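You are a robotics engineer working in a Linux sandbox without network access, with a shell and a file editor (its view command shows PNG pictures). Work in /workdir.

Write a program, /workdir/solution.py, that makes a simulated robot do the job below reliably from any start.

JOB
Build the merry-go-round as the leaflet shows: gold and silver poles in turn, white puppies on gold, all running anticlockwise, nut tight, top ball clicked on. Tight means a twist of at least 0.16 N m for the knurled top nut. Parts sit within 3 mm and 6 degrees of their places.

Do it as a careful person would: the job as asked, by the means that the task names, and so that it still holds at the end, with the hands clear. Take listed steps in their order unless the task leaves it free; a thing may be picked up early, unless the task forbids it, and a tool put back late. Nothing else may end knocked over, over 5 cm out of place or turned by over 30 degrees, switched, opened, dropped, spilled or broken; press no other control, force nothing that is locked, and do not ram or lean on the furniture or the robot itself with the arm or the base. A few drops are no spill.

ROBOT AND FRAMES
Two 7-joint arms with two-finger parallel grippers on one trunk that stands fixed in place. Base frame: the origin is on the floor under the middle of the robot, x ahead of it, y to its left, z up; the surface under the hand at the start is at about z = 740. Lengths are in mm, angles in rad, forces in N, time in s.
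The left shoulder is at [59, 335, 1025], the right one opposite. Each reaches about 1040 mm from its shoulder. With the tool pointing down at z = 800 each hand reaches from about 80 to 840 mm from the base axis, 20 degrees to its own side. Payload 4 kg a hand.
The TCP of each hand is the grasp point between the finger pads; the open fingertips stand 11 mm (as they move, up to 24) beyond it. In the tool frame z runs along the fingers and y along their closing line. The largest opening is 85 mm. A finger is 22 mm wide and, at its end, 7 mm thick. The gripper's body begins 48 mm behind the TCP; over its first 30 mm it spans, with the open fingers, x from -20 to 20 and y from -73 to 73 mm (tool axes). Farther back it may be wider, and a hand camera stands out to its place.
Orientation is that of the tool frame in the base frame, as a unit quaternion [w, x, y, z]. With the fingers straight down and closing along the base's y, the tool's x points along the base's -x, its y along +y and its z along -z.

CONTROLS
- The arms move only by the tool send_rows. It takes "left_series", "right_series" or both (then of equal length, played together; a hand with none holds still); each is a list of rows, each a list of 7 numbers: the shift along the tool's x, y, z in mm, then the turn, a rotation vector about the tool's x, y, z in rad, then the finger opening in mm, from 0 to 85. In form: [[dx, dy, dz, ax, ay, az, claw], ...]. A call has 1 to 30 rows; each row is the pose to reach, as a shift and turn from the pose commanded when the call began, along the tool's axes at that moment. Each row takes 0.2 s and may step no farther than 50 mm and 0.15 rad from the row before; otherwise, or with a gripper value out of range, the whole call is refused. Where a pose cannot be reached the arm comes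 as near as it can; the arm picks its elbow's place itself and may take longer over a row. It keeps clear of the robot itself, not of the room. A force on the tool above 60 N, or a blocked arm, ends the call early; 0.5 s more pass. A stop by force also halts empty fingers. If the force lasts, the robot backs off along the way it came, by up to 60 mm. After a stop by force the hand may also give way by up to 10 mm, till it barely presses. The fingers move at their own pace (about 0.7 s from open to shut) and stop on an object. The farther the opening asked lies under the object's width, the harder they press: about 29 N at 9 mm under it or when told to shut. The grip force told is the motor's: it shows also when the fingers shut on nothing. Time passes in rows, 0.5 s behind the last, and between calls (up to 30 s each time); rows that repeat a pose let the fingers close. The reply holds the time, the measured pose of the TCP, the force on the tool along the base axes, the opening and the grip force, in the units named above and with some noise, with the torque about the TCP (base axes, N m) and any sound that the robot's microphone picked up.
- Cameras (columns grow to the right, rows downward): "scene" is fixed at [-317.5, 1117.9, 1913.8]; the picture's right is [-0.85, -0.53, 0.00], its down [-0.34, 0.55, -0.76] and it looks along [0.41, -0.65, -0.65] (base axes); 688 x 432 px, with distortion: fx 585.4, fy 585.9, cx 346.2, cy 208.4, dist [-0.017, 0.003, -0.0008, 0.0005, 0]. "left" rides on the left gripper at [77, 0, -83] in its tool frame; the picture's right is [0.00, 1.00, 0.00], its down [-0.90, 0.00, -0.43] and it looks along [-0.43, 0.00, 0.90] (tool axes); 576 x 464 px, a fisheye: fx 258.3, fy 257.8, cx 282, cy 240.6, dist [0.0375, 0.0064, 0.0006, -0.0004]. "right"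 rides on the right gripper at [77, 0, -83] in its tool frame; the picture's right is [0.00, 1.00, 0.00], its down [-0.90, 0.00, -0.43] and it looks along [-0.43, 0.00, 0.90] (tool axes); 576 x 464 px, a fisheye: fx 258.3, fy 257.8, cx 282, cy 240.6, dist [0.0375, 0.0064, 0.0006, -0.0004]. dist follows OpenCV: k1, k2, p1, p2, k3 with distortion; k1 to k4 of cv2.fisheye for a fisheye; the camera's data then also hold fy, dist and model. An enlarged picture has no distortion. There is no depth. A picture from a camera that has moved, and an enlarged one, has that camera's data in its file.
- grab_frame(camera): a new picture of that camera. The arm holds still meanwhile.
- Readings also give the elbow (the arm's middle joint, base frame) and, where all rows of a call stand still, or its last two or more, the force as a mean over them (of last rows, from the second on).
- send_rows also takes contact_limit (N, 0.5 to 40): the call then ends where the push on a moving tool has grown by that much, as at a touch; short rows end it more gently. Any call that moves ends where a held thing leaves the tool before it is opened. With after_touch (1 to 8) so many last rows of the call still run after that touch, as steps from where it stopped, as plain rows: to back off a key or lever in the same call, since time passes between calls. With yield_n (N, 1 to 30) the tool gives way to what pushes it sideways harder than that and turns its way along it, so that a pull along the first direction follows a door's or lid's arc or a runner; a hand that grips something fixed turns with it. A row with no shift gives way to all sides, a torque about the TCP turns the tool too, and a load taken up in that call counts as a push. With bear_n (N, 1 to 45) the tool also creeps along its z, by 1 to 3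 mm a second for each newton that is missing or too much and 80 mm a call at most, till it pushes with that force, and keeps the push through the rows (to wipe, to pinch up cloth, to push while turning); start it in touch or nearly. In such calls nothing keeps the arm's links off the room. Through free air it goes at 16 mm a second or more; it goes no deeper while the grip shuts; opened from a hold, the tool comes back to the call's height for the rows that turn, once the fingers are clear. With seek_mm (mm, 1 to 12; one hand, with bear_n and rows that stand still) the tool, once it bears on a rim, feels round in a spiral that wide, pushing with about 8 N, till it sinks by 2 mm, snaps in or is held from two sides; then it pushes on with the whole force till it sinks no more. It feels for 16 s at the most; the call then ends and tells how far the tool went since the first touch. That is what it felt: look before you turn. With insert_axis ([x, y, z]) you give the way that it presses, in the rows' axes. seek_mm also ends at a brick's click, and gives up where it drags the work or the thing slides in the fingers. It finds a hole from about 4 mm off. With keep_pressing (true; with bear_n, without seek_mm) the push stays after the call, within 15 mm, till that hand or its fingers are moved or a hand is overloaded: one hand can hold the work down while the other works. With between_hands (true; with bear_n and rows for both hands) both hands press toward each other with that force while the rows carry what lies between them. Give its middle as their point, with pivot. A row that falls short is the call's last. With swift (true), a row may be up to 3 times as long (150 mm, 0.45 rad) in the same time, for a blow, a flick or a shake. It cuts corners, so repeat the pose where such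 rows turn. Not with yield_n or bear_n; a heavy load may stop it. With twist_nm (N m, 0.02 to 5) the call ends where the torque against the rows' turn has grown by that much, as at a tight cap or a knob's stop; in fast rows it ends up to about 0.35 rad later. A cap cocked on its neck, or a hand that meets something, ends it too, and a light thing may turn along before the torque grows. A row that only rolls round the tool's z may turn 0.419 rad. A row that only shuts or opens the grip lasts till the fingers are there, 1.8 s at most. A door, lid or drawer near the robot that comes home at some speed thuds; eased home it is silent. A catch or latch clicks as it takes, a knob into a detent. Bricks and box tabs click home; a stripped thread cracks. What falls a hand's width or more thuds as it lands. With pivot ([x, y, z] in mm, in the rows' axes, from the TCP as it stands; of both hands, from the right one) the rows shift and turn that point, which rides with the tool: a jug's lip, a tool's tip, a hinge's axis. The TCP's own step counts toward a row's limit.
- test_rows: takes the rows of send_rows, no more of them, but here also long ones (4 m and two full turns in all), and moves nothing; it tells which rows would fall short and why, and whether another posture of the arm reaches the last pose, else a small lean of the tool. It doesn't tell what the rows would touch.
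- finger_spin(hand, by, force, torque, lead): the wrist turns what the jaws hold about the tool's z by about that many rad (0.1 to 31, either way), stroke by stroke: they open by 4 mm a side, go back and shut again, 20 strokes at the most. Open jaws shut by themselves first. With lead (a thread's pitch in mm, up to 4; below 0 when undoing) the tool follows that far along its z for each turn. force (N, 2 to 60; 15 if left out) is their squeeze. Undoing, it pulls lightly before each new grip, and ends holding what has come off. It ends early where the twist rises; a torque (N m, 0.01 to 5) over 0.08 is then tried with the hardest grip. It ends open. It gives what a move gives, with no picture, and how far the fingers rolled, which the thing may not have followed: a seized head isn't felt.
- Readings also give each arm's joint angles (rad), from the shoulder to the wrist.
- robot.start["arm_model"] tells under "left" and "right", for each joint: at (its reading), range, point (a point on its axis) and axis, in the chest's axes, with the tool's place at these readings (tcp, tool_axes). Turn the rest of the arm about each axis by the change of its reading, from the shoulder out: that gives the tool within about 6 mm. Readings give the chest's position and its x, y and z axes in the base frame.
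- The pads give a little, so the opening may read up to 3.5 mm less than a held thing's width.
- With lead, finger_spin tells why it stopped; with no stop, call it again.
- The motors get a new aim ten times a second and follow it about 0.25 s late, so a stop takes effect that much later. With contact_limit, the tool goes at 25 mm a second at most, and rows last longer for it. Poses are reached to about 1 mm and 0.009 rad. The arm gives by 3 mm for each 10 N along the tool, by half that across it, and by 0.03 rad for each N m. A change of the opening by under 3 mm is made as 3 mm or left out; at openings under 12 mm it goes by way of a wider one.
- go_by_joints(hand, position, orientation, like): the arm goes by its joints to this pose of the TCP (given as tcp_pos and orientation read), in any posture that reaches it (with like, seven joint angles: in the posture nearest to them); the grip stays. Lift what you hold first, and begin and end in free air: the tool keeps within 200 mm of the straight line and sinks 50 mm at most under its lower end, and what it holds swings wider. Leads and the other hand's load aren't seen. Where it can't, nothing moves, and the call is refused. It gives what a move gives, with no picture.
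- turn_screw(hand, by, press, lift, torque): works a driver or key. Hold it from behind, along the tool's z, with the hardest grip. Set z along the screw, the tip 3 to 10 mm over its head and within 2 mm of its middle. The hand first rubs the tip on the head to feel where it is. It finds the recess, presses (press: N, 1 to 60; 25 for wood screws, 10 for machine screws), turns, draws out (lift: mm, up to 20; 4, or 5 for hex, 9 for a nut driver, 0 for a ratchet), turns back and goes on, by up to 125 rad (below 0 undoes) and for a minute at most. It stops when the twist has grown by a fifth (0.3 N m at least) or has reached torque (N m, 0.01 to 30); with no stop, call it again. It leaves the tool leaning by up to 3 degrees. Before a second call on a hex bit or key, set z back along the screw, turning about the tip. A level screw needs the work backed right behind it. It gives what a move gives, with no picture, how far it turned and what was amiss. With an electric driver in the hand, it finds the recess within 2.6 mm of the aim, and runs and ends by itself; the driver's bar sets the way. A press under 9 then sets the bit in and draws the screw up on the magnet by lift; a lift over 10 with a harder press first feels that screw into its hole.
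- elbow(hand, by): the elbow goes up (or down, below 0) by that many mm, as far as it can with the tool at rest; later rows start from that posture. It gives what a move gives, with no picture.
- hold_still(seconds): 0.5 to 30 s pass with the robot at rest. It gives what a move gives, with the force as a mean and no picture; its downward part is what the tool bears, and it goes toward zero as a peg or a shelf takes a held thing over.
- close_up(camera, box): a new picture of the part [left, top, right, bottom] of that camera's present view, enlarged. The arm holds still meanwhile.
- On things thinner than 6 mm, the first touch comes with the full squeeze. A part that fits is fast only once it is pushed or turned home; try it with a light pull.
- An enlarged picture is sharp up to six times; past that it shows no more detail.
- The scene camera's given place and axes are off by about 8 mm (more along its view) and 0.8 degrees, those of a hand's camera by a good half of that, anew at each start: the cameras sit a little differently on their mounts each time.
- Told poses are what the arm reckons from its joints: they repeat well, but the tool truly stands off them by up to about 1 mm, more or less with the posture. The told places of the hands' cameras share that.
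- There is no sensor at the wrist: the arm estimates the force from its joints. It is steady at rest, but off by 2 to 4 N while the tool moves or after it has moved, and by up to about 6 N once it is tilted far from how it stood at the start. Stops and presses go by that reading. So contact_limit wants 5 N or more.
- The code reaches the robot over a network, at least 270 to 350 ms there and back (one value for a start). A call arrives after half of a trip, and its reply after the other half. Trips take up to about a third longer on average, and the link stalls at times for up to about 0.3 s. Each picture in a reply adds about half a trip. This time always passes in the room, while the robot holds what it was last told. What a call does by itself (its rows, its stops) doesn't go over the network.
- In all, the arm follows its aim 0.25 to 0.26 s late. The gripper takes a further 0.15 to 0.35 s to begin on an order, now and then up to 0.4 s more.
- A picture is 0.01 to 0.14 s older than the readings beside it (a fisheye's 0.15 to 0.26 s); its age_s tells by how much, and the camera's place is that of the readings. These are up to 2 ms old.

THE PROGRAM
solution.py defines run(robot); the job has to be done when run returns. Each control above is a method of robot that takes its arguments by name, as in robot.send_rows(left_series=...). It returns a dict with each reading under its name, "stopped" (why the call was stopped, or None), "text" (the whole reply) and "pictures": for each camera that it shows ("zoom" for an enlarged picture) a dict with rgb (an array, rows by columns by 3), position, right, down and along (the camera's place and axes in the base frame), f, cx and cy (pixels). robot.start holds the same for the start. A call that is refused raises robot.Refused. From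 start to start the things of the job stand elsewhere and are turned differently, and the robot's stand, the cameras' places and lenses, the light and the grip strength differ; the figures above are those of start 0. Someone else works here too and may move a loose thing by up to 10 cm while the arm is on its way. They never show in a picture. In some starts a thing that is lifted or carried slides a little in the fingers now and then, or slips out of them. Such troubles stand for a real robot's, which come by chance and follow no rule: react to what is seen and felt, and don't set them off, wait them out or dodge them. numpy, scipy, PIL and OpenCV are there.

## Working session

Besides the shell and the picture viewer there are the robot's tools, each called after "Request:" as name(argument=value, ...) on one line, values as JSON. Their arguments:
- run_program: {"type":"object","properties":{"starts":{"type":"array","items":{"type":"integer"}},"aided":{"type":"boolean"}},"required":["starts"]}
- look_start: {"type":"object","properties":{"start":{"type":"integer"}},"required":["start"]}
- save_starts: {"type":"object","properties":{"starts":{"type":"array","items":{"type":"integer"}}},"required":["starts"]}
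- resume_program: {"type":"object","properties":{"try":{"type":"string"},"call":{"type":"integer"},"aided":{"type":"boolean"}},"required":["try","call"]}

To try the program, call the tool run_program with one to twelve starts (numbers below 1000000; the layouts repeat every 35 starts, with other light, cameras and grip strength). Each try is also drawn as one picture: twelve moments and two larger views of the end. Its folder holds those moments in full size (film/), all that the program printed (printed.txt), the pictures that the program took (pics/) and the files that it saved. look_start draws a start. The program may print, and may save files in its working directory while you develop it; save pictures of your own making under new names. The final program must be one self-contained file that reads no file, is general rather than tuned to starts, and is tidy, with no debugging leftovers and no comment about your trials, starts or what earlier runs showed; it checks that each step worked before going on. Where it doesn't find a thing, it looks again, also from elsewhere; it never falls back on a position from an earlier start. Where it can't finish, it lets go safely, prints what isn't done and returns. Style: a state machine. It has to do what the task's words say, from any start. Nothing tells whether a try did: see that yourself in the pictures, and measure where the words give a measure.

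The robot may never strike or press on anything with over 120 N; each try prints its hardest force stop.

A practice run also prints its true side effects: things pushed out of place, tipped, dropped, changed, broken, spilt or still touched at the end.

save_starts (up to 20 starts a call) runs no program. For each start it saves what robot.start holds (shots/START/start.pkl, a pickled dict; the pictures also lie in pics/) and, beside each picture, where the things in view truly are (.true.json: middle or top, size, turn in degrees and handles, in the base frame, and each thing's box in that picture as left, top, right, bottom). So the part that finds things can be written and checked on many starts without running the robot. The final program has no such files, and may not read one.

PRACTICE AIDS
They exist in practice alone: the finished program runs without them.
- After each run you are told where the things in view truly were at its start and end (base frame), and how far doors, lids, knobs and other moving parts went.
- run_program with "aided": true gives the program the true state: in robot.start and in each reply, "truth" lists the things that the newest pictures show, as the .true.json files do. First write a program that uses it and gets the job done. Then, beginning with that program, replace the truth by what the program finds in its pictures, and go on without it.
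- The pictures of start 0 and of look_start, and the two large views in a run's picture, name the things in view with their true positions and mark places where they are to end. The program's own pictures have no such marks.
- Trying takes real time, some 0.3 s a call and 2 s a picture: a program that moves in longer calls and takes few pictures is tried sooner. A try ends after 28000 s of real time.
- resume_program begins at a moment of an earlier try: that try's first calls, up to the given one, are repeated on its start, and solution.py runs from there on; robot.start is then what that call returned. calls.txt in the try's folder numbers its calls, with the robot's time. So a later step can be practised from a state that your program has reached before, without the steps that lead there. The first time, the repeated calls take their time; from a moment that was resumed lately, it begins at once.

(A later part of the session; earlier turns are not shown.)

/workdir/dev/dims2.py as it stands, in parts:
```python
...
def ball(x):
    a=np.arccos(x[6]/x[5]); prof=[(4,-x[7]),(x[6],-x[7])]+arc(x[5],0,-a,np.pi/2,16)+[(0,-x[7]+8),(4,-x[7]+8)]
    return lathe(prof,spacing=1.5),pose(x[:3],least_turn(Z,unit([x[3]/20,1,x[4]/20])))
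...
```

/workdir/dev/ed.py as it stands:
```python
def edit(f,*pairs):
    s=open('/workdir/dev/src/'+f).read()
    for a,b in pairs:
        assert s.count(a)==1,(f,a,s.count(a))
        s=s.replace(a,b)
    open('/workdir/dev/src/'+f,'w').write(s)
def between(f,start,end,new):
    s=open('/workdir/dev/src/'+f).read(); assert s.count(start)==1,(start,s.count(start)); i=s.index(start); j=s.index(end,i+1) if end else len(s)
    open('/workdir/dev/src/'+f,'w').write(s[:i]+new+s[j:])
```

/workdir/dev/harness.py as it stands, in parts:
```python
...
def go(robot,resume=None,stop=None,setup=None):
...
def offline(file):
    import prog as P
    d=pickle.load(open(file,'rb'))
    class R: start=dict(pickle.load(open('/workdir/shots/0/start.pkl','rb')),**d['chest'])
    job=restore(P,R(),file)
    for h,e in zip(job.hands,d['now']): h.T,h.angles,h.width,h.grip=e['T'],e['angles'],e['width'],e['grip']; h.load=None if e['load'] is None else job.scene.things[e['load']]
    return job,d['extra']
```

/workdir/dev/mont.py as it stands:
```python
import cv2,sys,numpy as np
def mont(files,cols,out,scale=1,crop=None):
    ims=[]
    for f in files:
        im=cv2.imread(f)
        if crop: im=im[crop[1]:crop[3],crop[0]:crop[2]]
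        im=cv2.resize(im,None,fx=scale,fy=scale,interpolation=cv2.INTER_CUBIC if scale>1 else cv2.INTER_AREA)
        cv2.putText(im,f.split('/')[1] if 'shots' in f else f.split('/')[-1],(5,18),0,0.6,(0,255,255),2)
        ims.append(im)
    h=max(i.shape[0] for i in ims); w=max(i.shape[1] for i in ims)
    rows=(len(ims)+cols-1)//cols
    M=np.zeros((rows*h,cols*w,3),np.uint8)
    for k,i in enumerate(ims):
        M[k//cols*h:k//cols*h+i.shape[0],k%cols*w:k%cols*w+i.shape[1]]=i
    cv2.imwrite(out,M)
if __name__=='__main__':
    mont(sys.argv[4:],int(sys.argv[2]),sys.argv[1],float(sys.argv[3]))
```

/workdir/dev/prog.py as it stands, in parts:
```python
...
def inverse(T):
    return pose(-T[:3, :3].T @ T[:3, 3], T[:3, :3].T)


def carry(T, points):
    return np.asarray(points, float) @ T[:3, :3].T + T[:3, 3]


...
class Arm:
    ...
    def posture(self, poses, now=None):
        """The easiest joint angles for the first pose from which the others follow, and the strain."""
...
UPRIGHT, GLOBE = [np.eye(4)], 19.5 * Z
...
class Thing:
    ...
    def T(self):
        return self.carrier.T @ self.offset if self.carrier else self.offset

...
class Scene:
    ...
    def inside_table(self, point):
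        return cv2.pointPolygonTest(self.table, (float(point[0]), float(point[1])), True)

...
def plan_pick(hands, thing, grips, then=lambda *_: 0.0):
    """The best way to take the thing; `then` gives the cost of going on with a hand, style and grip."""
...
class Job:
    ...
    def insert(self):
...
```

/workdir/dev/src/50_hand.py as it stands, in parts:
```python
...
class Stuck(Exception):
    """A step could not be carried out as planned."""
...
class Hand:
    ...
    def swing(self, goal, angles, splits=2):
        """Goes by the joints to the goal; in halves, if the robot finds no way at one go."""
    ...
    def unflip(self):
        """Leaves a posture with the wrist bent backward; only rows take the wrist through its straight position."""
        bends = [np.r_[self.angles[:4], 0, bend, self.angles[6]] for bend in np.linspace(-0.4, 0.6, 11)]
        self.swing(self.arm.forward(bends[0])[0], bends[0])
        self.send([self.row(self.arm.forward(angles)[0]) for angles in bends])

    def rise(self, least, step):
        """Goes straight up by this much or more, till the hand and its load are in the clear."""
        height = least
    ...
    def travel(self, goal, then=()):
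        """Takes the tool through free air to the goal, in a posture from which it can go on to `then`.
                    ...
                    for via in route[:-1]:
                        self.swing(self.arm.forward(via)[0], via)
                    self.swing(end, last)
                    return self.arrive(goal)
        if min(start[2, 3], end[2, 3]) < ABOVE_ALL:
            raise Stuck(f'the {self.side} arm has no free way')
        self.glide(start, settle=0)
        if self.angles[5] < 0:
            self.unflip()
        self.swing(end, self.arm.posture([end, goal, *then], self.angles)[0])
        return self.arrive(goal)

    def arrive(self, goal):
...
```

Request:
resume_program(try="028_start4", call=97)

```text
start 4: the program ran to its end; ended at 244 s after 10 calls; force stops 0; side effects: ride ball is still touched; picture: runs/033_start4/film.png
truly, at the start (base frame, mm): round red base middle [562.0, 10.0, 847.0], turned -91.0 degrees; white bearing ring middle [419.0, -254.0, 762.0], turned -90.0 degrees; teal turntable middle [593.0, 260.0, 772.0], turned -90.0 degrees; gold pole middle [473.0, -145.0, 806.0], turned -90.0 degrees; white wooden puppy middle [467.0, 337.0, 777.0], turned -90.0 degrees; silver pole middle [473.0, -183.0, 806.0], turned -90.0 degrees; brown wooden puppy middle [467.0, 259.0, 777.0], turned -90.0 degrees; gold pole middle [473.0, -259.0, 806.0], turned -90.0 degrees; white wooden puppy middle [467.0, 181.0, 777.0], turned -90.0 degrees; silver pole middle [473.0, -221.0, 806.0], turned -90.0 degrees; brown wooden puppy middle [415.0, 337.0, 777.0], turned -90.0 degrees; gold pole middle [473.0, -297.0, 806.0], turned -90.0 degrees; white wooden puppy middle [415.0, 259.0, 777.0], turned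 -90.0 degrees; silver pole middle [473.0, -335.0, 806.0], turned -90.0 degrees; brown wooden puppy middle [415.0, 181.0, 777.0], turned -90.0 degrees; striped drum middle [422.0, -65.0, 763.0], turned -2.0 degrees
truly, at the end (base frame, mm): round red base middle [562.0, 10.0, 847.0], turned -91.0 degrees; white bearing ring middle [419.0, -254.0, 762.0], turned -90.0 degrees; teal turntable middle [593.0, 260.0, 772.0], turned -90.0 degrees; gold pole middle [473.0, -145.0, 806.0], turned -90.0 degrees; white wooden puppy middle [467.0, 337.0, 777.0], turned -90.0 degrees; silver pole middle [473.0, -183.0, 806.0], turned -90.0 degrees; brown wooden puppy middle [467.0, 259.0, 777.0], turned -90.0 degrees; gold pole middle [473.0, -259.0, 806.0], turned -90.0 degrees; white wooden puppy middle [467.0, 181.0, 777.0], turned -90.0 degrees; silver pole middle [473.0, -221.0, 806.0], turned -90.0 degrees; brown wooden puppy middle [415.0, 337.0, 777.0], turned -90.0 degrees; gold pole middle [473.0, -297.0, 806.0], turned -90.0 degrees; white wooden puppy middle [415.0, 259.0, 777.0], turned -90.0 degrees; silver pole middle [473.0, -335.0, 806.0], turned -90.0 degrees; brown wooden puppy middle [415.0, 181.0, 777.0], turned -90.0 degrees; striped drum middle [422.0, -65.0, 763.0], turned -2.0 degrees
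[ 1.     0.347  1.456  1.829  2.681 -0.86   0.208]
swing [ 638. -447. 1702.] [ 1.01  0.32  1.62  1.28  0.   -0.4   0.12] 2
swing [ 696. -246. 1533.] [ 1.01  0.32  1.62  1.28  1.37 -0.91  0.12] 1
 -> [ 1.011  0.291  1.573  1.285  1.405 -0.869  0.136]
swing [ 638. -447. 1702.] [ 1.01  0.32  1.62  1.28  0.   -0.4   0.12] 1
 -> [ 1.004  0.316  1.604  1.279 -0.031 -0.403  0.162]
 -> [ 1.004  0.316  1.604  1.279 -0.031 -0.403  0.162]
swing [ 517.  -76. 1230.] [-0.38  0.71 -0.7   1.14 -0.88  1.62  1.72] 2
swing [ 687. -253. 1073.] [ 0.32  0.51  0.47  1.21 -0.45  1.11  0.93] 1
 -> [ 0.297  0.51   0.431  1.211 -0.433  1.103  0.918]
swing [ 517.  -76. 1230.] [-0.38  0.71 -0.7   1.14 -0.88  1.62  1.72] 1
 -> [-0.382  0.726 -0.698  1.119 -0.873  1.63   1.724]
 -> [-0.382  0.726 -0.698  1.119 -0.873  1.63   1.724]
[-0.374  1.178 -0.604  1.421 -0.703  1.272  2.304]
```

```bash
cd /workdir/dev; python3 - <<'E'
from ed import *
edit('50_hand.py',("""            self.unflip()
        self.swing(end, self.arm.posture([end, goal, *then], self.angles)[0])
""","""            self.unflip()
            return self.travel(goal, then)
        self.swing(end, self.arm.posture([end, goal, *then], self.angles)[0], 0)
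"""),
("""for angles in bends])
""","""for angles in bends])
        if self.angles[5] < 0:
            raise Stuck(f'the {self.side} wrist stays bent backward')
"""))
E
python3 build.py; cat > ../solution.py <<'E'
import sys; sys.path.insert(0,'/workdir/dev')
import harness
def run(robot):
    harness.go(robot)
E
cp ../solution.py stub.py
```

```text
(no output)
```

Request:
run_program(starts=[17,18,19,20,21,22,23,24,25,26], aided=true)

```text
start 17: the program ran to its end; ended at 2434 s after 1119 calls; force stops 0; side effects: none; picture: runs/034_start17/film.png
truly, at the start (base frame, mm): round red base middle [591.0, -54.0, 847.0], turned -3.0 degrees; white bearing ring middle [419.0, -304.0, 762.0], turned -90.0 degrees; teal turntable middle [593.0, 210.0, 772.0], turned -90.0 degrees; gold pole middle [473.0, -195.0, 806.0], turned -90.0 degrees; white wooden puppy middle [467.0, 287.0, 777.0], turned -90.0 degrees; silver pole middle [473.0, -233.0, 806.0], turned -90.0 degrees; brown wooden puppy middle [467.0, 209.0, 777.0], turned -90.0 degrees; gold pole middle [473.0, -309.0, 806.0], turned -90.0 degrees; white wooden puppy middle [467.0, 131.0, 777.0], turned -90.0 degrees; silver pole middle [473.0, -271.0, 806.0], turned -90.0 degrees; brown wooden puppy middle [415.0, 287.0, 777.0], turned -90.0 degrees; gold pole middle [473.0, -347.0, 806.0], turned -90.0 degrees; white wooden puppy middle [415.0, 209.0, 777.0], turned -90.0 degrees; silver pole middle [473.0, -385.0, 806.0], turned -90.0 degrees; brown wooden puppy middle [415.0, 131.0, 777.0], turned -90.0 degrees; striped drum middle [419.0, -202.0, 780.0], turned -90.0 degrees
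truly, at the end (base frame, mm): round red base middle [591.0, -54.0, 847.0], turned -3.0 degrees; teal turntable middle [591.0, -55.0, 786.0], turned -98.0 degrees; gold pole middle [540.0, -15.0, 827.0], turned -38.0 degrees; white wooden puppy middle [583.0, -118.0, 836.0], turned -8.0 degrees; silver pole middle [531.0, -79.0, 827.0], turned -158.0 degrees; brown wooden puppy middle [532.0, -78.0, 817.0], turned 22.0 degrees; gold pole middle [582.0, -118.0, 827.0], turned 175.0 degrees; white wooden puppy middle [540.0, -15.0, 836.0], turned 142.0 degrees; striped drum middle [591.0, -54.0, 822.0], turned 67.0 degrees; striped canopy middle [591.0, -54.0, 892.0], turned -24.0 degrees; teal bead middle [591.0, -55.0, 924.0], turned -12.0 degrees; knurled top nut middle [591.0, -54.0, 939.0], turned -86.0 degrees; red top ball middle [601.0, -435.0, 756.0], turned -93.0 degrees; canopy holder middle [535.0, -290.0, 760.0], turned -90.0 degrees
aim: the base is not where it was
aim: the base is not where it was
choose: the top ball cannot be gripped
choose: the top ball cannot be gripped
choose: the top ball cannot be gripped
choose: the top ball cannot be gripped
choose: the top ball cannot be gripped
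choose: the top ball cannot be gripped
choose: the top ball cannot be gripped
choose: the top ball cannot be gripped
Not done: top ball (choose)
left 1 t 2433.4 real 2709

start 18: the program ran to its end; ended at 2263 s after 1018 calls; force stops 0; side effects: none; picture: runs/034_start18/film.png
truly, at the start (base frame, mm): round red base middle [595.0, 58.0, 847.0], turned -84.0 degrees; white bearing ring middle [419.0, -204.0, 762.0], turned -90.0 degrees; teal turntable middle [593.0, 310.0, 772.0], turned -90.0 degrees; gold pole middle [473.0, -95.0, 806.0], turned -90.0 degrees; white wooden puppy middle [467.0, 387.0, 777.0], turned -90.0 degrees; silver pole middle [473.0, -133.0, 806.0], turned -90.0 degrees; brown wooden puppy middle [467.0, 309.0, 777.0], turned -90.0 degrees; gold pole middle [473.0, -209.0, 806.0], turned -90.0 degrees; white wooden puppy middle [467.0, 231.0, 777.0], turned -90.0 degrees; silver pole middle [473.0, -171.0, 806.0], turned -90.0 degrees; brown wooden puppy middle [415.0, 387.0, 777.0], turned -90.0 degrees; gold pole middle [473.0, -247.0, 806.0], turned -90.0 degrees; white wooden puppy middle [415.0, 309.0, 777.0], turned -90.0 degrees; silver pole middle [473.0, -285.0, 806.0], turned -90.0 degrees; brown wooden puppy middle [415.0, 231.0, 777.0], turned -90.0 degrees; striped drum middle [444.0, -18.0, 763.0], turned 169.0 degrees
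truly, at the end (base frame, mm): round red base middle [595.0, 58.0, 847.0], turned -84.0 degrees; teal turntable middle [595.0, 59.0, 786.0], turned 122.0 degrees; gold pole middle [565.0, 2.0, 827.0], turned -29.0 degrees; brown wooden puppy middle [531.0, 58.0, 817.0], turned 92.0 degrees; gold pole middle [559.0, 111.0, 827.0], turned 32.0 degrees; white wooden puppy middle [565.0, 2.0, 836.0], turned 151.0 degrees; silver pole middle [531.0, 57.0, 827.0], turned -88.0 degrees; silver pole middle [629.0, 4.0, 827.0], turned -148.0 degrees; brown wooden puppy middle [629.0, 5.0, 817.0], turned 32.0 degrees; striped drum middle [595.0, 59.0, 822.0], turned -17.0 degrees; striped canopy middle [595.0, 58.0, 892.0], turned -106.0 degrees; teal bead middle [596.0, 58.0, 924.0], turned -70.0 degrees; knurled top nut middle [595.0, 58.0, 939.0], turned 32.0 degrees; red top ball middle [595.0, 58.0, 961.0], turned -66.0 degrees; puppy holder middle [535.0, 310.0, 755.0], turned -90.0 degrees
inspect: the bead is not where it was
left 0 t 2262.8 real 2852

start 19: the program ran to its end; ended at 2432 s after 1109 calls; force stops 0; side effects: none; picture: runs/034_start19/film.png
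truly, at the start (base frame, mm): round red base middle [543.0, -89.0, 847.0], turned -101.0 degrees; white bearing ring middle [369.0, -354.0, 762.0], turned -90.0 degrees; teal turntable middle [543.0, 160.0, 772.0], turned -90.0 degrees; gold pole middle [423.0, -245.0, 806.0], turned -90.0 degrees; white wooden puppy middle [417.0, 237.0, 777.0], turned -90.0 degrees; silver pole middle [423.0, -283.0, 806.0], turned -90.0 degrees; brown wooden puppy middle [417.0, 159.0, 777.0], turned -90.0 degrees; gold pole middle [423.0, -359.0, 806.0], turned -90.0 degrees; white wooden puppy middle [417.0, 81.0, 777.0], turned -90.0 degrees; silver pole middle [423.0, -321.0, 806.0], turned -90.0 degrees; brown wooden puppy middle [365.0, 237.0, 777.0], turned -90.0 degrees; gold pole middle [423.0, -397.0, 806.0], turned -90.0 degrees; white wooden puppy middle [365.0, 159.0, 777.0], turned -90.0 degrees; silver pole middle [423.0, -435.0, 806.0], turned -90.0 degrees; brown wooden puppy middle [365.0, 81.0, 777.0], turned -90.0 degrees; striped drum middle [374.0, -175.0, 763.0], turned 173.0 degrees
truly, at the end (base frame, mm): round red base middle [543.0, -89.0, 847.0], turned -101.0 degrees; teal turntable middle [543.0, -90.0, 786.0], turned -111.0 degrees; gold pole middle [520.0, -149.0, 827.0], turned -112.0 degrees; white wooden puppy middle [503.0, -40.0, 836.0], turned -141.0 degrees; silver pole middle [480.0, -99.0, 827.0], turned 9.0 degrees; brown wooden puppy middle [582.0, -139.0, 817.0], turned 128.0 degrees; silver pole middle [583.0, -139.0, 827.0], turned -51.0 degrees; brown wooden puppy middle [567.0, -29.0, 817.0], turned 69.0 degrees; gold pole middle [503.0, -40.0, 827.0], turned 37.0 degrees; white wooden puppy middle [520.0, -148.0, 836.0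], turned 68.0 degrees; brown wooden puppy middle [479.0, -99.0, 817.0], turned -171.0 degrees; striped drum middle [542.0, -90.0, 822.0], turned -92.0 degrees; striped canopy middle [542.0, -89.0, 892.0], turned -158.0 degrees; teal bead middle [543.0, -90.0, 924.0], turned 45.0 degrees; knurled top nut middle [543.0, -89.0, 939.0], turned -37.0 degrees; red top ball middle [443.0, -485.0, 752.0], turned -106.0 degrees
insert: the spacer does not go on
grasp: the white puppy does not lie as it was measured
inspect: the canopy is not where it was
choose: the top ball cannot be gripped
choose: the top ball cannot be gripped
choose: the top ball cannot be gripped
choose: the top ball cannot be gripped
choose: the top ball cannot be gripped
choose: the top ball cannot be gripped
choose: the top ball cannot be gripped
choose: the top ball cannot be gripped
Not done: top ball (choose)
left 1 t 2431.4 real 2877

start 20: the program ran to its end; ended at 1918 s after 912 calls; force stops 0; side effects: none; picture: runs/034_start20/film.png
truly, at the start (base frame, mm): round red base middle [505.0, -55.0, 847.0], turned -89.0 degrees; white bearing ring middle [369.0, -304.0, 762.0], turned -90.0 degrees; teal turntable middle [552.0, 193.0, 772.0], turned -93.0 degrees; gold pole middle [423.0, -195.0, 806.0], turned -90.0 degrees; white wooden puppy middle [430.0, 277.0, 777.0], turned -93.0 degrees; silver pole middle [423.0, -233.0, 806.0], turned -90.0 degrees; brown wooden puppy middle [426.0, 199.0, 777.0], turned -93.0 degrees; gold pole middle [423.0, -309.0, 806.0], turned -90.0 degrees; white wooden puppy middle [422.0, 121.0, 777.0], turned -93.0 degrees; silver pole middle [423.0, -271.0, 806.0], turned -90.0 degrees; brown wooden puppy middle [378.0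, 279.0, 777.0], turned -93.0 degrees; gold pole middle [423.0, -347.0, 806.0], turned -90.0 degrees; white wooden puppy middle [374.0, 202.0, 777.0], turned -93.0 degrees; silver pole middle [423.0, -385.0, 806.0], turned -90.0 degrees; brown wooden puppy middle [370.0, 124.0, 777.0], turned -93.0 degrees; striped drum middle [348.0, -122.0, 763.0], turned 180.0 degrees
truly, at the end (base frame, mm): round red base middle [505.0, -55.0, 847.0], turned -89.0 degrees; teal turntable middle [505.0, -55.0, 786.0], turned -115.0 degrees; gold pole middle [469.0, -3.0, 827.0], turned -55.0 degrees; white wooden puppy middle [479.0, -112.0, 836.0], turned 65.0 degrees; silver pole middle [442.0, -61.0, 827.0], turned 5.0 degrees; brown wooden puppy middle [542.0, -106.0, 817.0], turned 125.0 degrees; gold pole middle [479.0, -113.0, 827.0], turned -116.0 degrees; white wooden puppy middle [569.0, -49.0, 836.0], turned -175.0 degrees; silver pole middle [543.0, -107.0, 827.0], turned -55.0 degrees; brown wooden puppy middle [441.0, -61.0, 817.0], turned -175.0 degrees; gold pole middle [569.0, -49.0, 827.0], turned 5.0 degrees; white wooden puppy middle [468.0, -2.0, 836.0], turned 125.0 degrees; silver pole middle [532.0, 3.0, 827.0], turned -24.0 degrees; brown wooden puppy middle [533.0, 3.0, 817.0], turned -25.0 degrees; striped drum middle [505.0, -55.0, 822.0], turned -104.0 degrees; yellow column middle [505.0, -55.0, 860.0], turned 80.0 degrees
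grasp: the turntable does not lie as it was measured
grasp: the turntable does not lie as it was measured
aim: the base is not where it was
left 0 t 1918.0 real 2441

start 21: the program ran to its end; ended at 1853 s after 842 calls; force stops 0; side effects: none; picture: runs/034_start21/film.png
truly, at the start (base frame, mm): round red base middle [451.0, 7.0, 847.0], turned -90.0 degrees; white bearing ring middle [269.0, -254.0, 762.0], turned -90.0 degrees; teal turntable middle [455.0, 254.0, 772.0], turned -87.0 degrees; gold pole middle [323.0, -145.0, 806.0], turned -90.0 degrees; white wooden puppy middle [325.0, 325.0, 777.0], turned -87.0 degrees; silver pole middle [323.0, -183.0, 806.0], turned -90.0 degrees; brown wooden puppy middle [329.0, 247.0, 777.0], turned -87.0 degrees; gold pole middle [323.0, -259.0, 806.0], turned -90.0 degrees; white wooden puppy middle [333.0, 169.0, 777.0], turned -87.0 degrees; silver pole middle [323.0, -221.0, 806.0], turned -90.0 degrees; brown wooden puppy middle [273.0, 322.0, 777.0], turned -87.0 degrees; gold pole middle [323.0, -297.0, 806.0], turned -90.0 degrees; white wooden puppy middle [277.0, 245.0, 777.0], turned -87.0 degrees; silver pole middle [323.0, -335.0, 806.0], turned -90.0 degrees; brown wooden puppy middle [281.0, 167.0, 777.0], turned -87.0 degrees; striped drum middle [269.0, -152.0, 780.0], turned -90.0 degrees
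truly, at the end (base frame, mm): round red base middle [451.0, 7.0, 847.0], turned -90.0 degrees; white bearing ring middle [451.0, 7.0, 768.0], turned -162.0 degrees; teal turntable middle [451.0, 6.0, 786.0], turned -84.0 degrees; white wooden puppy middle [392.0, 31.0, 836.0], turned -114.0 degrees; brown wooden puppy middle [510.0, -19.0, 817.0], turned 61.0 degrees; gold pole middle [393.0, 32.0, 827.0], turned 66.0 degrees; white wooden puppy middle [504.0, 44.0, 836.0], turned 36.0 degrees; silver pole middle [510.0, -20.0, 827.0], turned -118.0 degrees; gold pole middle [458.0, -58.0, 827.0], turned -174.0 degrees; white wooden puppy middle [459.0, -57.0, 836.0], turned 96.0 degrees; silver pole middle [400.0, -31.0, 827.0], turned -144.0 degrees; brown wooden puppy middle [400.0, -31.0, 817.0], turned 36.0 degrees; striped drum middle [451.0, 6.0, 822.0], turned 82.0 degrees; striped canopy middle [451.0, 7.0, 892.0], turned -37.0 degrees; teal bead middle [451.0, 7.0, 924.0], turned 102.0 degrees; knurled top nut middle [451.0, 7.0, 939.0], turned 91.0 degrees
grasp: the silver pole slipped out of the fingers
grasp: the silver pole does not lie as it was measured
left 0 t 1852.6 real 2347

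start 22: the program ran to its end; ended at 2107 s after 976 calls; force stops 0; side effects: none; picture: runs/034_start22/film.png
truly, at the start (base frame, mm): round red base middle [499.0, -81.0, 847.0], turned -82.0 degrees; white bearing ring middle [369.0, -354.0, 762.0], turned -90.0 degrees; teal turntable middle [543.0, 160.0, 772.0], turned -90.0 degrees; gold pole middle [423.0, -245.0, 806.0], turned -90.0 degrees; white wooden puppy middle [417.0, 237.0, 777.0], turned -90.0 degrees; silver pole middle [423.0, -283.0, 806.0], turned -90.0 degrees; brown wooden puppy middle [417.0, 159.0, 777.0], turned -90.0 degrees; gold pole middle [423.0, -359.0, 806.0], turned -90.0 degrees; white wooden puppy middle [417.0, 81.0, 777.0], turned -90.0 degrees; silver pole middle [423.0, -321.0, 806.0], turned -90.0 degrees; brown wooden puppy middle [365.0, 237.0, 777.0], turned -90.0 degrees; gold pole middle [423.0, -397.0, 806.0], turned -90.0 degrees; white wooden puppy middle [365.0, 159.0, 777.0], turned -90.0 degrees; silver pole middle [423.0, -435.0, 806.0], turned -90.0 degrees; brown wooden puppy middle [365.0, 81.0, 777.0], turned -90.0 degrees; striped drum middle [369.0, -252.0, 780.0], turned -90.0 degrees
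truly, at the end (base frame, mm): round red base middle [499.0, -82.0, 847.0], turned -82.0 degrees; teal turntable middle [499.0, -81.0, 786.0], turned -99.0 degrees; gold pole middle [489.0, -144.0, 827.0], turned -99.0 degrees; white wooden puppy middle [449.0, -41.0, 836.0], turned -124.0 degrees; silver pole middle [439.0, -104.0, 827.0], turned 21.0 degrees; brown wooden puppy middle [438.0, -104.0, 817.0], turned -159.0 degrees; gold pole middle [449.0, -41.0, 827.0], turned 53.0 degrees; white wooden puppy middle [559.0, -57.0, 836.0], turned 111.0 degrees; silver pole middle [549.0, -122.0, 827.0], turned -39.0 degrees; brown wooden puppy middle [508.0, -18.0, 817.0], turned 171.0 degrees; gold pole middle [559.0, -59.0, 827.0], turned -69.0 degrees; white wooden puppy middle [489.0, -143.0, 836.0], turned 81.0 degrees; silver pole middle [509.0, -18.0, 827.0], turned -99.0 degrees; brown wooden puppy middle [549.0, -121.0, 817.0], turned 141.0 degrees; striped drum middle [500.0, -81.0, 822.0], turned 97.0 degrees; yellow column middle [499.0, -81.0, 860.0], turned -61.0 degrees
aim: the base is not where it was
aim: the base is not where it was
insert: the spacer slipped out of the fingers
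inspect: the gold pole is not where it was
grasp: the silver pole does not lie as it was measured
insert: the canopy slipped out of the fingers
left 0 t 2107.2 real 2584

start 23: the program ran to its end; ended at 2569 s after 1170 calls; force stops 0; side effects: none; picture: runs/034_start23/film.png
truly, at the start (base frame, mm): round red base middle [411.0, 57.0, 847.0], turned -2.0 degrees; white bearing ring middle [319.0, -204.0, 762.0], turned -90.0 degrees; teal turntable middle [508.0, 315.0, 772.0], turned -87.0 degrees; gold pole middle [373.0, -95.0, 806.0], turned -90.0 degrees; white wooden puppy middle [378.0, 385.0, 777.0], turned -87.0 degrees; silver pole middle [373.0, -133.0, 806.0], turned -90.0 degrees; brown wooden puppy middle [382.0, 307.0, 777.0], turned -87.0 degrees; gold pole middle [373.0, -209.0, 806.0], turned -90.0 degrees; white wooden puppy middle [387.0, 229.0, 777.0], turned -87.0 degrees; silver pole middle [373.0, -171.0, 806.0], turned -90.0 degrees; brown wooden puppy middle [326.0, 382.0, 777.0], turned -87.0 degrees; gold pole middle [373.0, -247.0, 806.0], turned -90.0 degrees; white wooden puppy middle [331.0, 304.0, 777.0], turned -87.0 degrees; silver pole middle [373.0, -285.0, 806.0], turned -90.0 degrees; brown wooden puppy middle [335.0, 226.0, 777.0], turned -87.0 degrees; striped drum middle [319.0, -102.0, 780.0], turned -90.0 degrees
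truly, at the end (base frame, mm): round red base middle [411.0, 57.0, 847.0], turned -2.0 degrees; teal turntable middle [411.0, 57.0, 786.0], turned -96.0 degrees; gold pole middle [463.0, 20.0, 827.0], turned -36.0 degrees; white wooden puppy middle [462.0, 20.0, 836.0], turned 143.0 degrees; brown wooden puppy middle [471.0, 83.0, 817.0], turned 24.0 degrees; brown wooden puppy middle [359.0, 96.0, 817.0], turned 144.0 degrees; gold pole middle [353.0, 32.0, 827.0], turned 114.0 degrees; white wooden puppy middle [353.0, 31.0, 836.0], turned -66.0 degrees; silver pole middle [405.0, -6.0, 827.0], turned 173.0 degrees; brown wooden puppy middle [406.0, -7.0, 817.0], turned -7.0 degrees; striped drum middle [412.0, 57.0, 822.0], turned 98.0 degrees; striped canopy middle [411.0, 58.0, 892.0], turned -37.0 degrees; teal bead middle [411.0, 57.0, 924.0], turned -15.0 degrees; knurled top nut middle [411.0, 57.0, 939.0], turned -111.0 degrees; red top ball middle [363.0, -323.0, 753.0], turned 53.0 degrees; puppy holder middle [450.0, 312.0, 755.0], turned -87.0 degrees
grasp: the turntable does not lie as it was measured
inspect: the white puppy is not where it was
aim: the base is not where it was
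choose: the top ball cannot be gripped
choose: the top ball cannot be gripped
choose: the top ball cannot be gripped
choose: the top ball cannot be gripped
choose: the top ball cannot be gripped
choose: the top ball cannot be gripped
choose: the top ball cannot be gripped
choose: the top ball cannot be gripped
Not done: top ball (choose)
left 1 t 2569.1 real 3031

start 24: the program ran to its end; ended at 1814 s after 846 calls; force stops 0; side effects: none; picture: runs/034_start24/film.png
truly, at the start (base frame, mm): round red base middle [525.0, -28.0, 847.0], turned -85.0 degrees; white bearing ring middle [369.0, -304.0, 762.0], turned -90.0 degrees; teal turntable middle [543.0, 210.0, 772.0], turned -90.0 degrees; gold pole middle [423.0, -195.0, 806.0], turned -90.0 degrees; white wooden puppy middle [417.0, 287.0, 777.0], turned -90.0 degrees; silver pole middle [423.0, -233.0, 806.0], turned -90.0 degrees; brown wooden puppy middle [417.0, 209.0, 777.0], turned -90.0 degrees; gold pole middle [423.0, -309.0, 806.0], turned -90.0 degrees; white wooden puppy middle [417.0, 131.0, 777.0], turned -90.0 degrees; silver pole middle [423.0, -271.0, 806.0], turned -90.0 degrees; brown wooden puppy middle [365.0, 287.0, 777.0], turned -90.0 degrees; gold pole middle [423.0, -347.0, 806.0], turned -90.0 degrees; white wooden puppy middle [365.0, 209.0, 777.0], turned -90.0 degrees; silver pole middle [423.0, -385.0, 806.0], turned -90.0 degrees; brown wooden puppy middle [365.0, 131.0, 777.0], turned -90.0 degrees; striped drum middle [369.0, -202.0, 780.0], turned -90.0 degrees
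truly, at the end (base frame, mm): round red base middle [525.0, -28.0, 847.0], turned -85.0 degrees; teal turntable middle [525.0, -28.0, 786.0], turned -99.0 degrees; gold pole middle [516.0, -91.0, 827.0], turned 171.0 degrees; white wooden puppy middle [517.0, -91.0, 836.0], turned -9.0 degrees; silver pole middle [466.0, -51.0, 827.0], turned 21.0 degrees; gold pole middle [585.0, -5.0, 827.0], turned -69.0 degrees; white wooden puppy middle [585.0, -3.0, 836.0], turned 111.0 degrees; silver pole middle [575.0, -68.0, 827.0], turned -39.0 degrees; brown wooden puppy middle [575.0, -67.0, 817.0], turned 141.0 degrees; gold pole middle [475.0, 13.0, 827.0], turned 51.0 degrees; white wooden puppy middle [474.0, 12.0, 836.0], turned -129.0 degrees; silver pole middle [535.0, 36.0, 827.0], turned -13.0 degrees; brown wooden puppy middle [465.0, -51.0, 817.0], turned -159.0 degrees; striped drum middle [525.0, -28.0, 822.0], turned 65.0 degrees; yellow column middle [525.0, -28.0, 860.0], turned 67.0 degrees; striped canopy middle [525.0, -28.0, 892.0], turned -40.0 degrees
aim: the base is not where it was
grasp: the silver pole does not lie as it was measured
left 0 t 1813.7 real 2283

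start 25: the program ran to its end; ended at 1904 s after 884 calls; force stops 0; side effects: none; picture: runs/034_start25/film.png
truly, at the start (base frame, mm): round red base middle [433.0, 56.0, 847.0], turned -81.0 degrees; white bearing ring middle [319.0, -204.0, 762.0], turned -90.0 degrees; teal turntable middle [493.0, 310.0, 772.0], turned -90.0 degrees; gold pole middle [373.0, -95.0, 806.0], turned -90.0 degrees; white wooden puppy middle [367.0, 387.0, 777.0], turned -90.0 degrees; silver pole middle [373.0, -133.0, 806.0], turned -90.0 degrees; brown wooden puppy middle [367.0, 309.0, 777.0], turned -90.0 degrees; gold pole middle [373.0, -209.0, 806.0], turned -90.0 degrees; white wooden puppy middle [367.0, 231.0, 777.0], turned -90.0 degrees; silver pole middle [373.0, -171.0, 806.0], turned -90.0 degrees; brown wooden puppy middle [315.0, 387.0, 777.0], turned -90.0 degrees; gold pole middle [373.0, -247.0, 806.0], turned -90.0 degrees; white wooden puppy middle [315.0, 309.0, 777.0], turned -90.0 degrees; silver pole middle [373.0, -285.0, 806.0], turned -90.0 degrees; brown wooden puppy middle [315.0, 231.0, 777.0], turned -90.0 degrees; striped drum middle [286.0, -102.0, 780.0], turned -27.0 degrees
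truly, at the end (base frame, mm): round red base middle [433.0, 56.0, 847.0], turned -81.0 degrees; teal turntable middle [432.0, 56.0, 786.0], turned -97.0 degrees; white wooden puppy middle [381.0, 95.0, 836.0], turned 143.0 degrees; brown wooden puppy middle [372.0, 31.0, 817.0], turned -157.0 degrees; gold pole middle [425.0, -8.0, 827.0], turned 173.0 degrees; white wooden puppy middle [426.0, -8.0, 836.0], turned -7.0 degrees; silver pole middle [373.0, 31.0, 827.0], turned 23.0 degrees; brown wooden puppy middle [483.0, 16.0, 817.0], turned -127.0 degrees; striped canopy middle [433.0, 56.0, 892.0], turned -96.0 degrees; teal bead middle [433.0, 56.0, 924.0], turned 121.0 degrees; knurled top nut middle [433.0, 56.0, 939.0], turned 6.0 degrees; red top ball middle [433.0, 56.0, 961.0], turned -38.0 degrees; puppy holder middle [436.0, 310.0, 755.0], turned -90.0 degrees
aim: the base is not where it was
grasp: the top ball slipped out of the fingers
left 0 t 1904.3 real 2427

start 26: the program ran to its end; ended at 1875 s after 853 calls; force stops 0; side effects: none; picture: runs/034_start26/film.png
truly, at the start (base frame, mm): round red base middle [452.0, 114.0, 847.0], turned 84.0 degrees; white bearing ring middle [319.0, -154.0, 762.0], turned -90.0 degrees; teal turntable middle [493.0, 360.0, 772.0], turned -90.0 degrees; gold pole middle [373.0, -45.0, 806.0], turned -90.0 degrees; white wooden puppy middle [367.0, 437.0, 777.0], turned -90.0 degrees; silver pole middle [373.0, -83.0, 806.0], turned -90.0 degrees; brown wooden puppy middle [367.0, 359.0, 777.0], turned -90.0 degrees; gold pole middle [373.0, -159.0, 806.0], turned -90.0 degrees; white wooden puppy middle [367.0, 281.0, 777.0], turned -90.0 degrees; silver pole middle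 [373.0, -121.0, 806.0], turned -90.0 degrees; brown wooden puppy middle [315.0, 437.0, 777.0], turned -90.0 degrees; gold pole middle [373.0, -197.0, 806.0], turned -90.0 degrees; white wooden puppy middle [315.0, 359.0, 777.0], turned -90.0 degrees; silver pole middle [373.0, -235.0, 806.0], turned -90.0 degrees; brown wooden puppy middle [315.0, 281.0, 777.0], turned -90.0 degrees; striped drum middle [319.0, -52.0, 780.0], turned -90.0 degrees
truly, at the end (base frame, mm): round red base middle [452.0, 114.0, 847.0], turned 84.0 degrees; white bearing ring middle [451.0, 114.0, 768.0], turned 64.0 degrees; teal turntable middle [452.0, 114.0, 786.0], turned 35.0 degrees; white wooden puppy middle [504.0, 152.0, 836.0], turned 36.0 degrees; white wooden puppy middle [459.0, 50.0, 836.0], turned 5.0 degrees; gold pole middle [504.0, 151.0, 827.0], turned -145.0 degrees; white wooden puppy middle [393.0, 141.0, 836.0], turned 156.0 degrees; brown wooden puppy middle [446.0, 178.0, 817.0], turned 95.0 degrees; striped canopy middle [452.0, 114.0, 892.0], turned -85.0 degrees; teal bead middle [452.0, 115.0, 924.0], turned -101.0 degrees; knurled top nut middle [452.0, 114.0, 939.0], turned -51.0 degrees; red top ball middle [452.0, 114.0, 961.0], turned -82.0 degrees; puppy holder middle [435.0, 360.0, 755.0], turned -90.0 degrees
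grasp: the silver pole slipped out of the fingers
left 0 t 1875.0 real 2472
```

```bash
cd /workdir; for s in 17 19 23; do python3 dev/sl.py runs/034_start$s | grep -v "^ *$" | grep -n -i -E "ball" | cut -c1-420 | head -9; ls runs/034_start$s/ck_* | sed 's/.*ck_//' | sort -n | tail -22 | tr '\n' ' '; echo; done
```

```text
5:    [('leaflet', [812, -106, 874]), ('pole tray', [535, -290, 759]), ('puppy tray', [535, 211, 759]), ('base', [592, -55, 850]), ('turntable', [593, 211, 771]), ('canopy', [591, -272, 782]), ('bearing ring', [419, -303, 763]), ('drum', [419, -202, 780]), ('spacer', [419, -258, 775]), ('top ball', [600, -434, 756]), ('nut', [531, -447, 746]), ('bead', [444, -449, 748])]
71:[826 1837s] top ball:
74:[838 1852s] top ball:
77:[845 1870s] top ball:
79:    !! choose: the top ball cannot be gripped
82:[867 1912s] top ball:
85:[873 1931s] top ball:
87:    !! choose: the top ball cannot be gripped
90:[904 1982s] top ball:
748.pkl 778.pkl 809.pkl 826.pkl 838.pkl 845.pkl 867.pkl 873.pkl 904.pkl 910.pkl 942.pkl 948.pkl 970.pkl 976.pkl 1007.pkl 1013.pkl 1045.pkl 1051.pkl 1074.pkl 1080.pkl 1111.pkl 1117.pkl 
5:    [('leaflet', [762, -37, 874]), ('pole tray', [486, -338, 759]), ('puppy tray', [486, 161, 759]), ('base', [543, -89, 850]), ('turntable', [544, 162, 772]), ('canopy', [604, -415, 782]), ('bearing ring', [369, -353, 763]), ('drum', [378, -179, 763]), ('spacer', [370, -307, 775]), ('top ball', [442, -483, 752]), ('nut', [370, -436, 764]), ('bead', [415, -487, 748])]
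72:[812 1781s] top ball:
75:[826 1802s] top ball:
78:[833 1819s] top ball:
80:    !! choose: the top ball cannot be gripped
83:[865 1884s] top ball:
86:[871 1912s] top ball:
88:    !! choose: the top ball cannot be gripped
91:[893 1954s] top ball:
735.pkl 765.pkl 795.pkl 812.pkl 826.pkl 833.pkl 865.pkl 871.pkl 893.pkl 899.pkl 930.pkl 936.pkl 968.pkl 974.pkl 996.pkl 1004.pkl 1035.pkl 1041.pkl 1073.pkl 1079.pkl 1101.pkl 1107.pkl 
5:    [('leaflet', [714, 102, 875]), ('pole tray', [435, -189, 759]), ('puppy tray', [451, 312, 760]), ('base', [411, 58, 850]), ('turntable', [509, 315, 772]), ('canopy', [491, -171, 782]), ('bearing ring', [319, -203, 762]), ('drum', [319, -101, 780]), ('spacer', [319, -157, 774]), ('top ball', [364, -321, 752]), ('nut', [320, -287, 764]), ('bead', [429, -331, 748])]
81:[882 1940s] top ball:
84:[890 1960s] top ball:
87:[896 1968s] top ball:
89:    !! choose: the top ball cannot be gripped
92:[918 2010s] top ball:
95:[924 2038s] top ball:
97:    !! choose: the top ball cannot be gripped
100:[955 2099s] top ball:
803.pkl 833.pkl 863.pkl 882.pkl 890.pkl 896.pkl 918.pkl 924.pkl 955.pkl 961.pkl 993.pkl 999.pkl 1021.pkl 1027.pkl 1058.pkl 1064.pkl 1096.pkl 1102.pkl 1124.pkl 1130.pkl 1161.pkl 1167.pkl 
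```

```bash
cd /workdir/dev; cat > t29.py <<'E'
import sys,harness,numpy as np,time
from prog import *
np.set_printoptions(precision=2,suppress=True,linewidth=170)
for f in sys.argv[1:]:
    job,x=harness.offline(f); ball=job.part
    print(f,ball.middle, ball.T[:3,2],'in tray frame: globe', carry(inverse(job.pole_tray.T)@ball.T,GLOBE), inverse(job.pole_tray.T)[:3,:3]@ball.T[:3,2], 'table edge',job.scene.inside_table(ball.middle))
    print([ (pk:=plan_pick(job.hands,ball,[style])) and round(pk.cost,1) for style in ball.kind.grips])
E
python3 t29.py ../runs/034_start17/ck_838.pkl ../runs/034_start19/ck_826.pkl ../runs/034_start23/ck_890.pkl; for s in 17 19 23; do grep -A3 "inspect top ball" ../runs/034_start$s/log.txt | grep meas | head -1; done; python3 mont.py m1.png 1 0.7 $(for s in 17 19 23; do n=$(grep -A3 "inspect top ball" ../runs/034_start$s/log.txt | grep -o "meas#[0-9]*" | head -1 | cut -c6-); ls ../runs/034_start$s/fits/$(printf %03d $n)_*.jpg; done)
```

```text
../runs/034_start17/ck_838.pkl [ 600.47 -435.55  755.54] [ 0.    0.24 -0.97] in tray frame: globe [  65.73 -144.86   12.13] [ 0.    0.24 -0.97] table edge 216.44598388671875
[None, None, None, None, None, None, None, None, None, None, None]
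../runs/034_start19/ck_826.pkl [ 442.26 -483.39  752.75] [-0.59  0.79 -0.19] in tray frame: globe [ -45.58 -142.3    11.75] [-0.59  0.79 -0.19] table edge 150.26116943359375
[None, None, None, None, None, None, None, None, None, None, None]
../runs/034_start23/ck_890.pkl [ 363.73 -321.69  752.67] [ 0.95  0.26 -0.2 ] in tray frame: globe [ -68.25 -132.16   12.1 ] [ 0.94  0.26 -0.2 ] table edge 119.72930908203125
[None, None, None, None, None, None, None, None, None, None, None]
   meas#154 q=0.94 at [ 600.5 -435.6  755.5] d=[ 0.5 -1.6 -0.7] rot=[-165.8    8.3    0.6] lean=166.0
   meas#161 q=0.91 at [ 442.3 -483.4  752.7] d=[-0.2 -0.1  0.8] rot=[-21.  -12.4   6.6] lean=100.9
   meas#154 q=0.91 at [ 363.7 -321.7  752.7] d=[-0.3 -1.1  0.7] rot=[-8.  23.5 -4.4] lean=101.3
```

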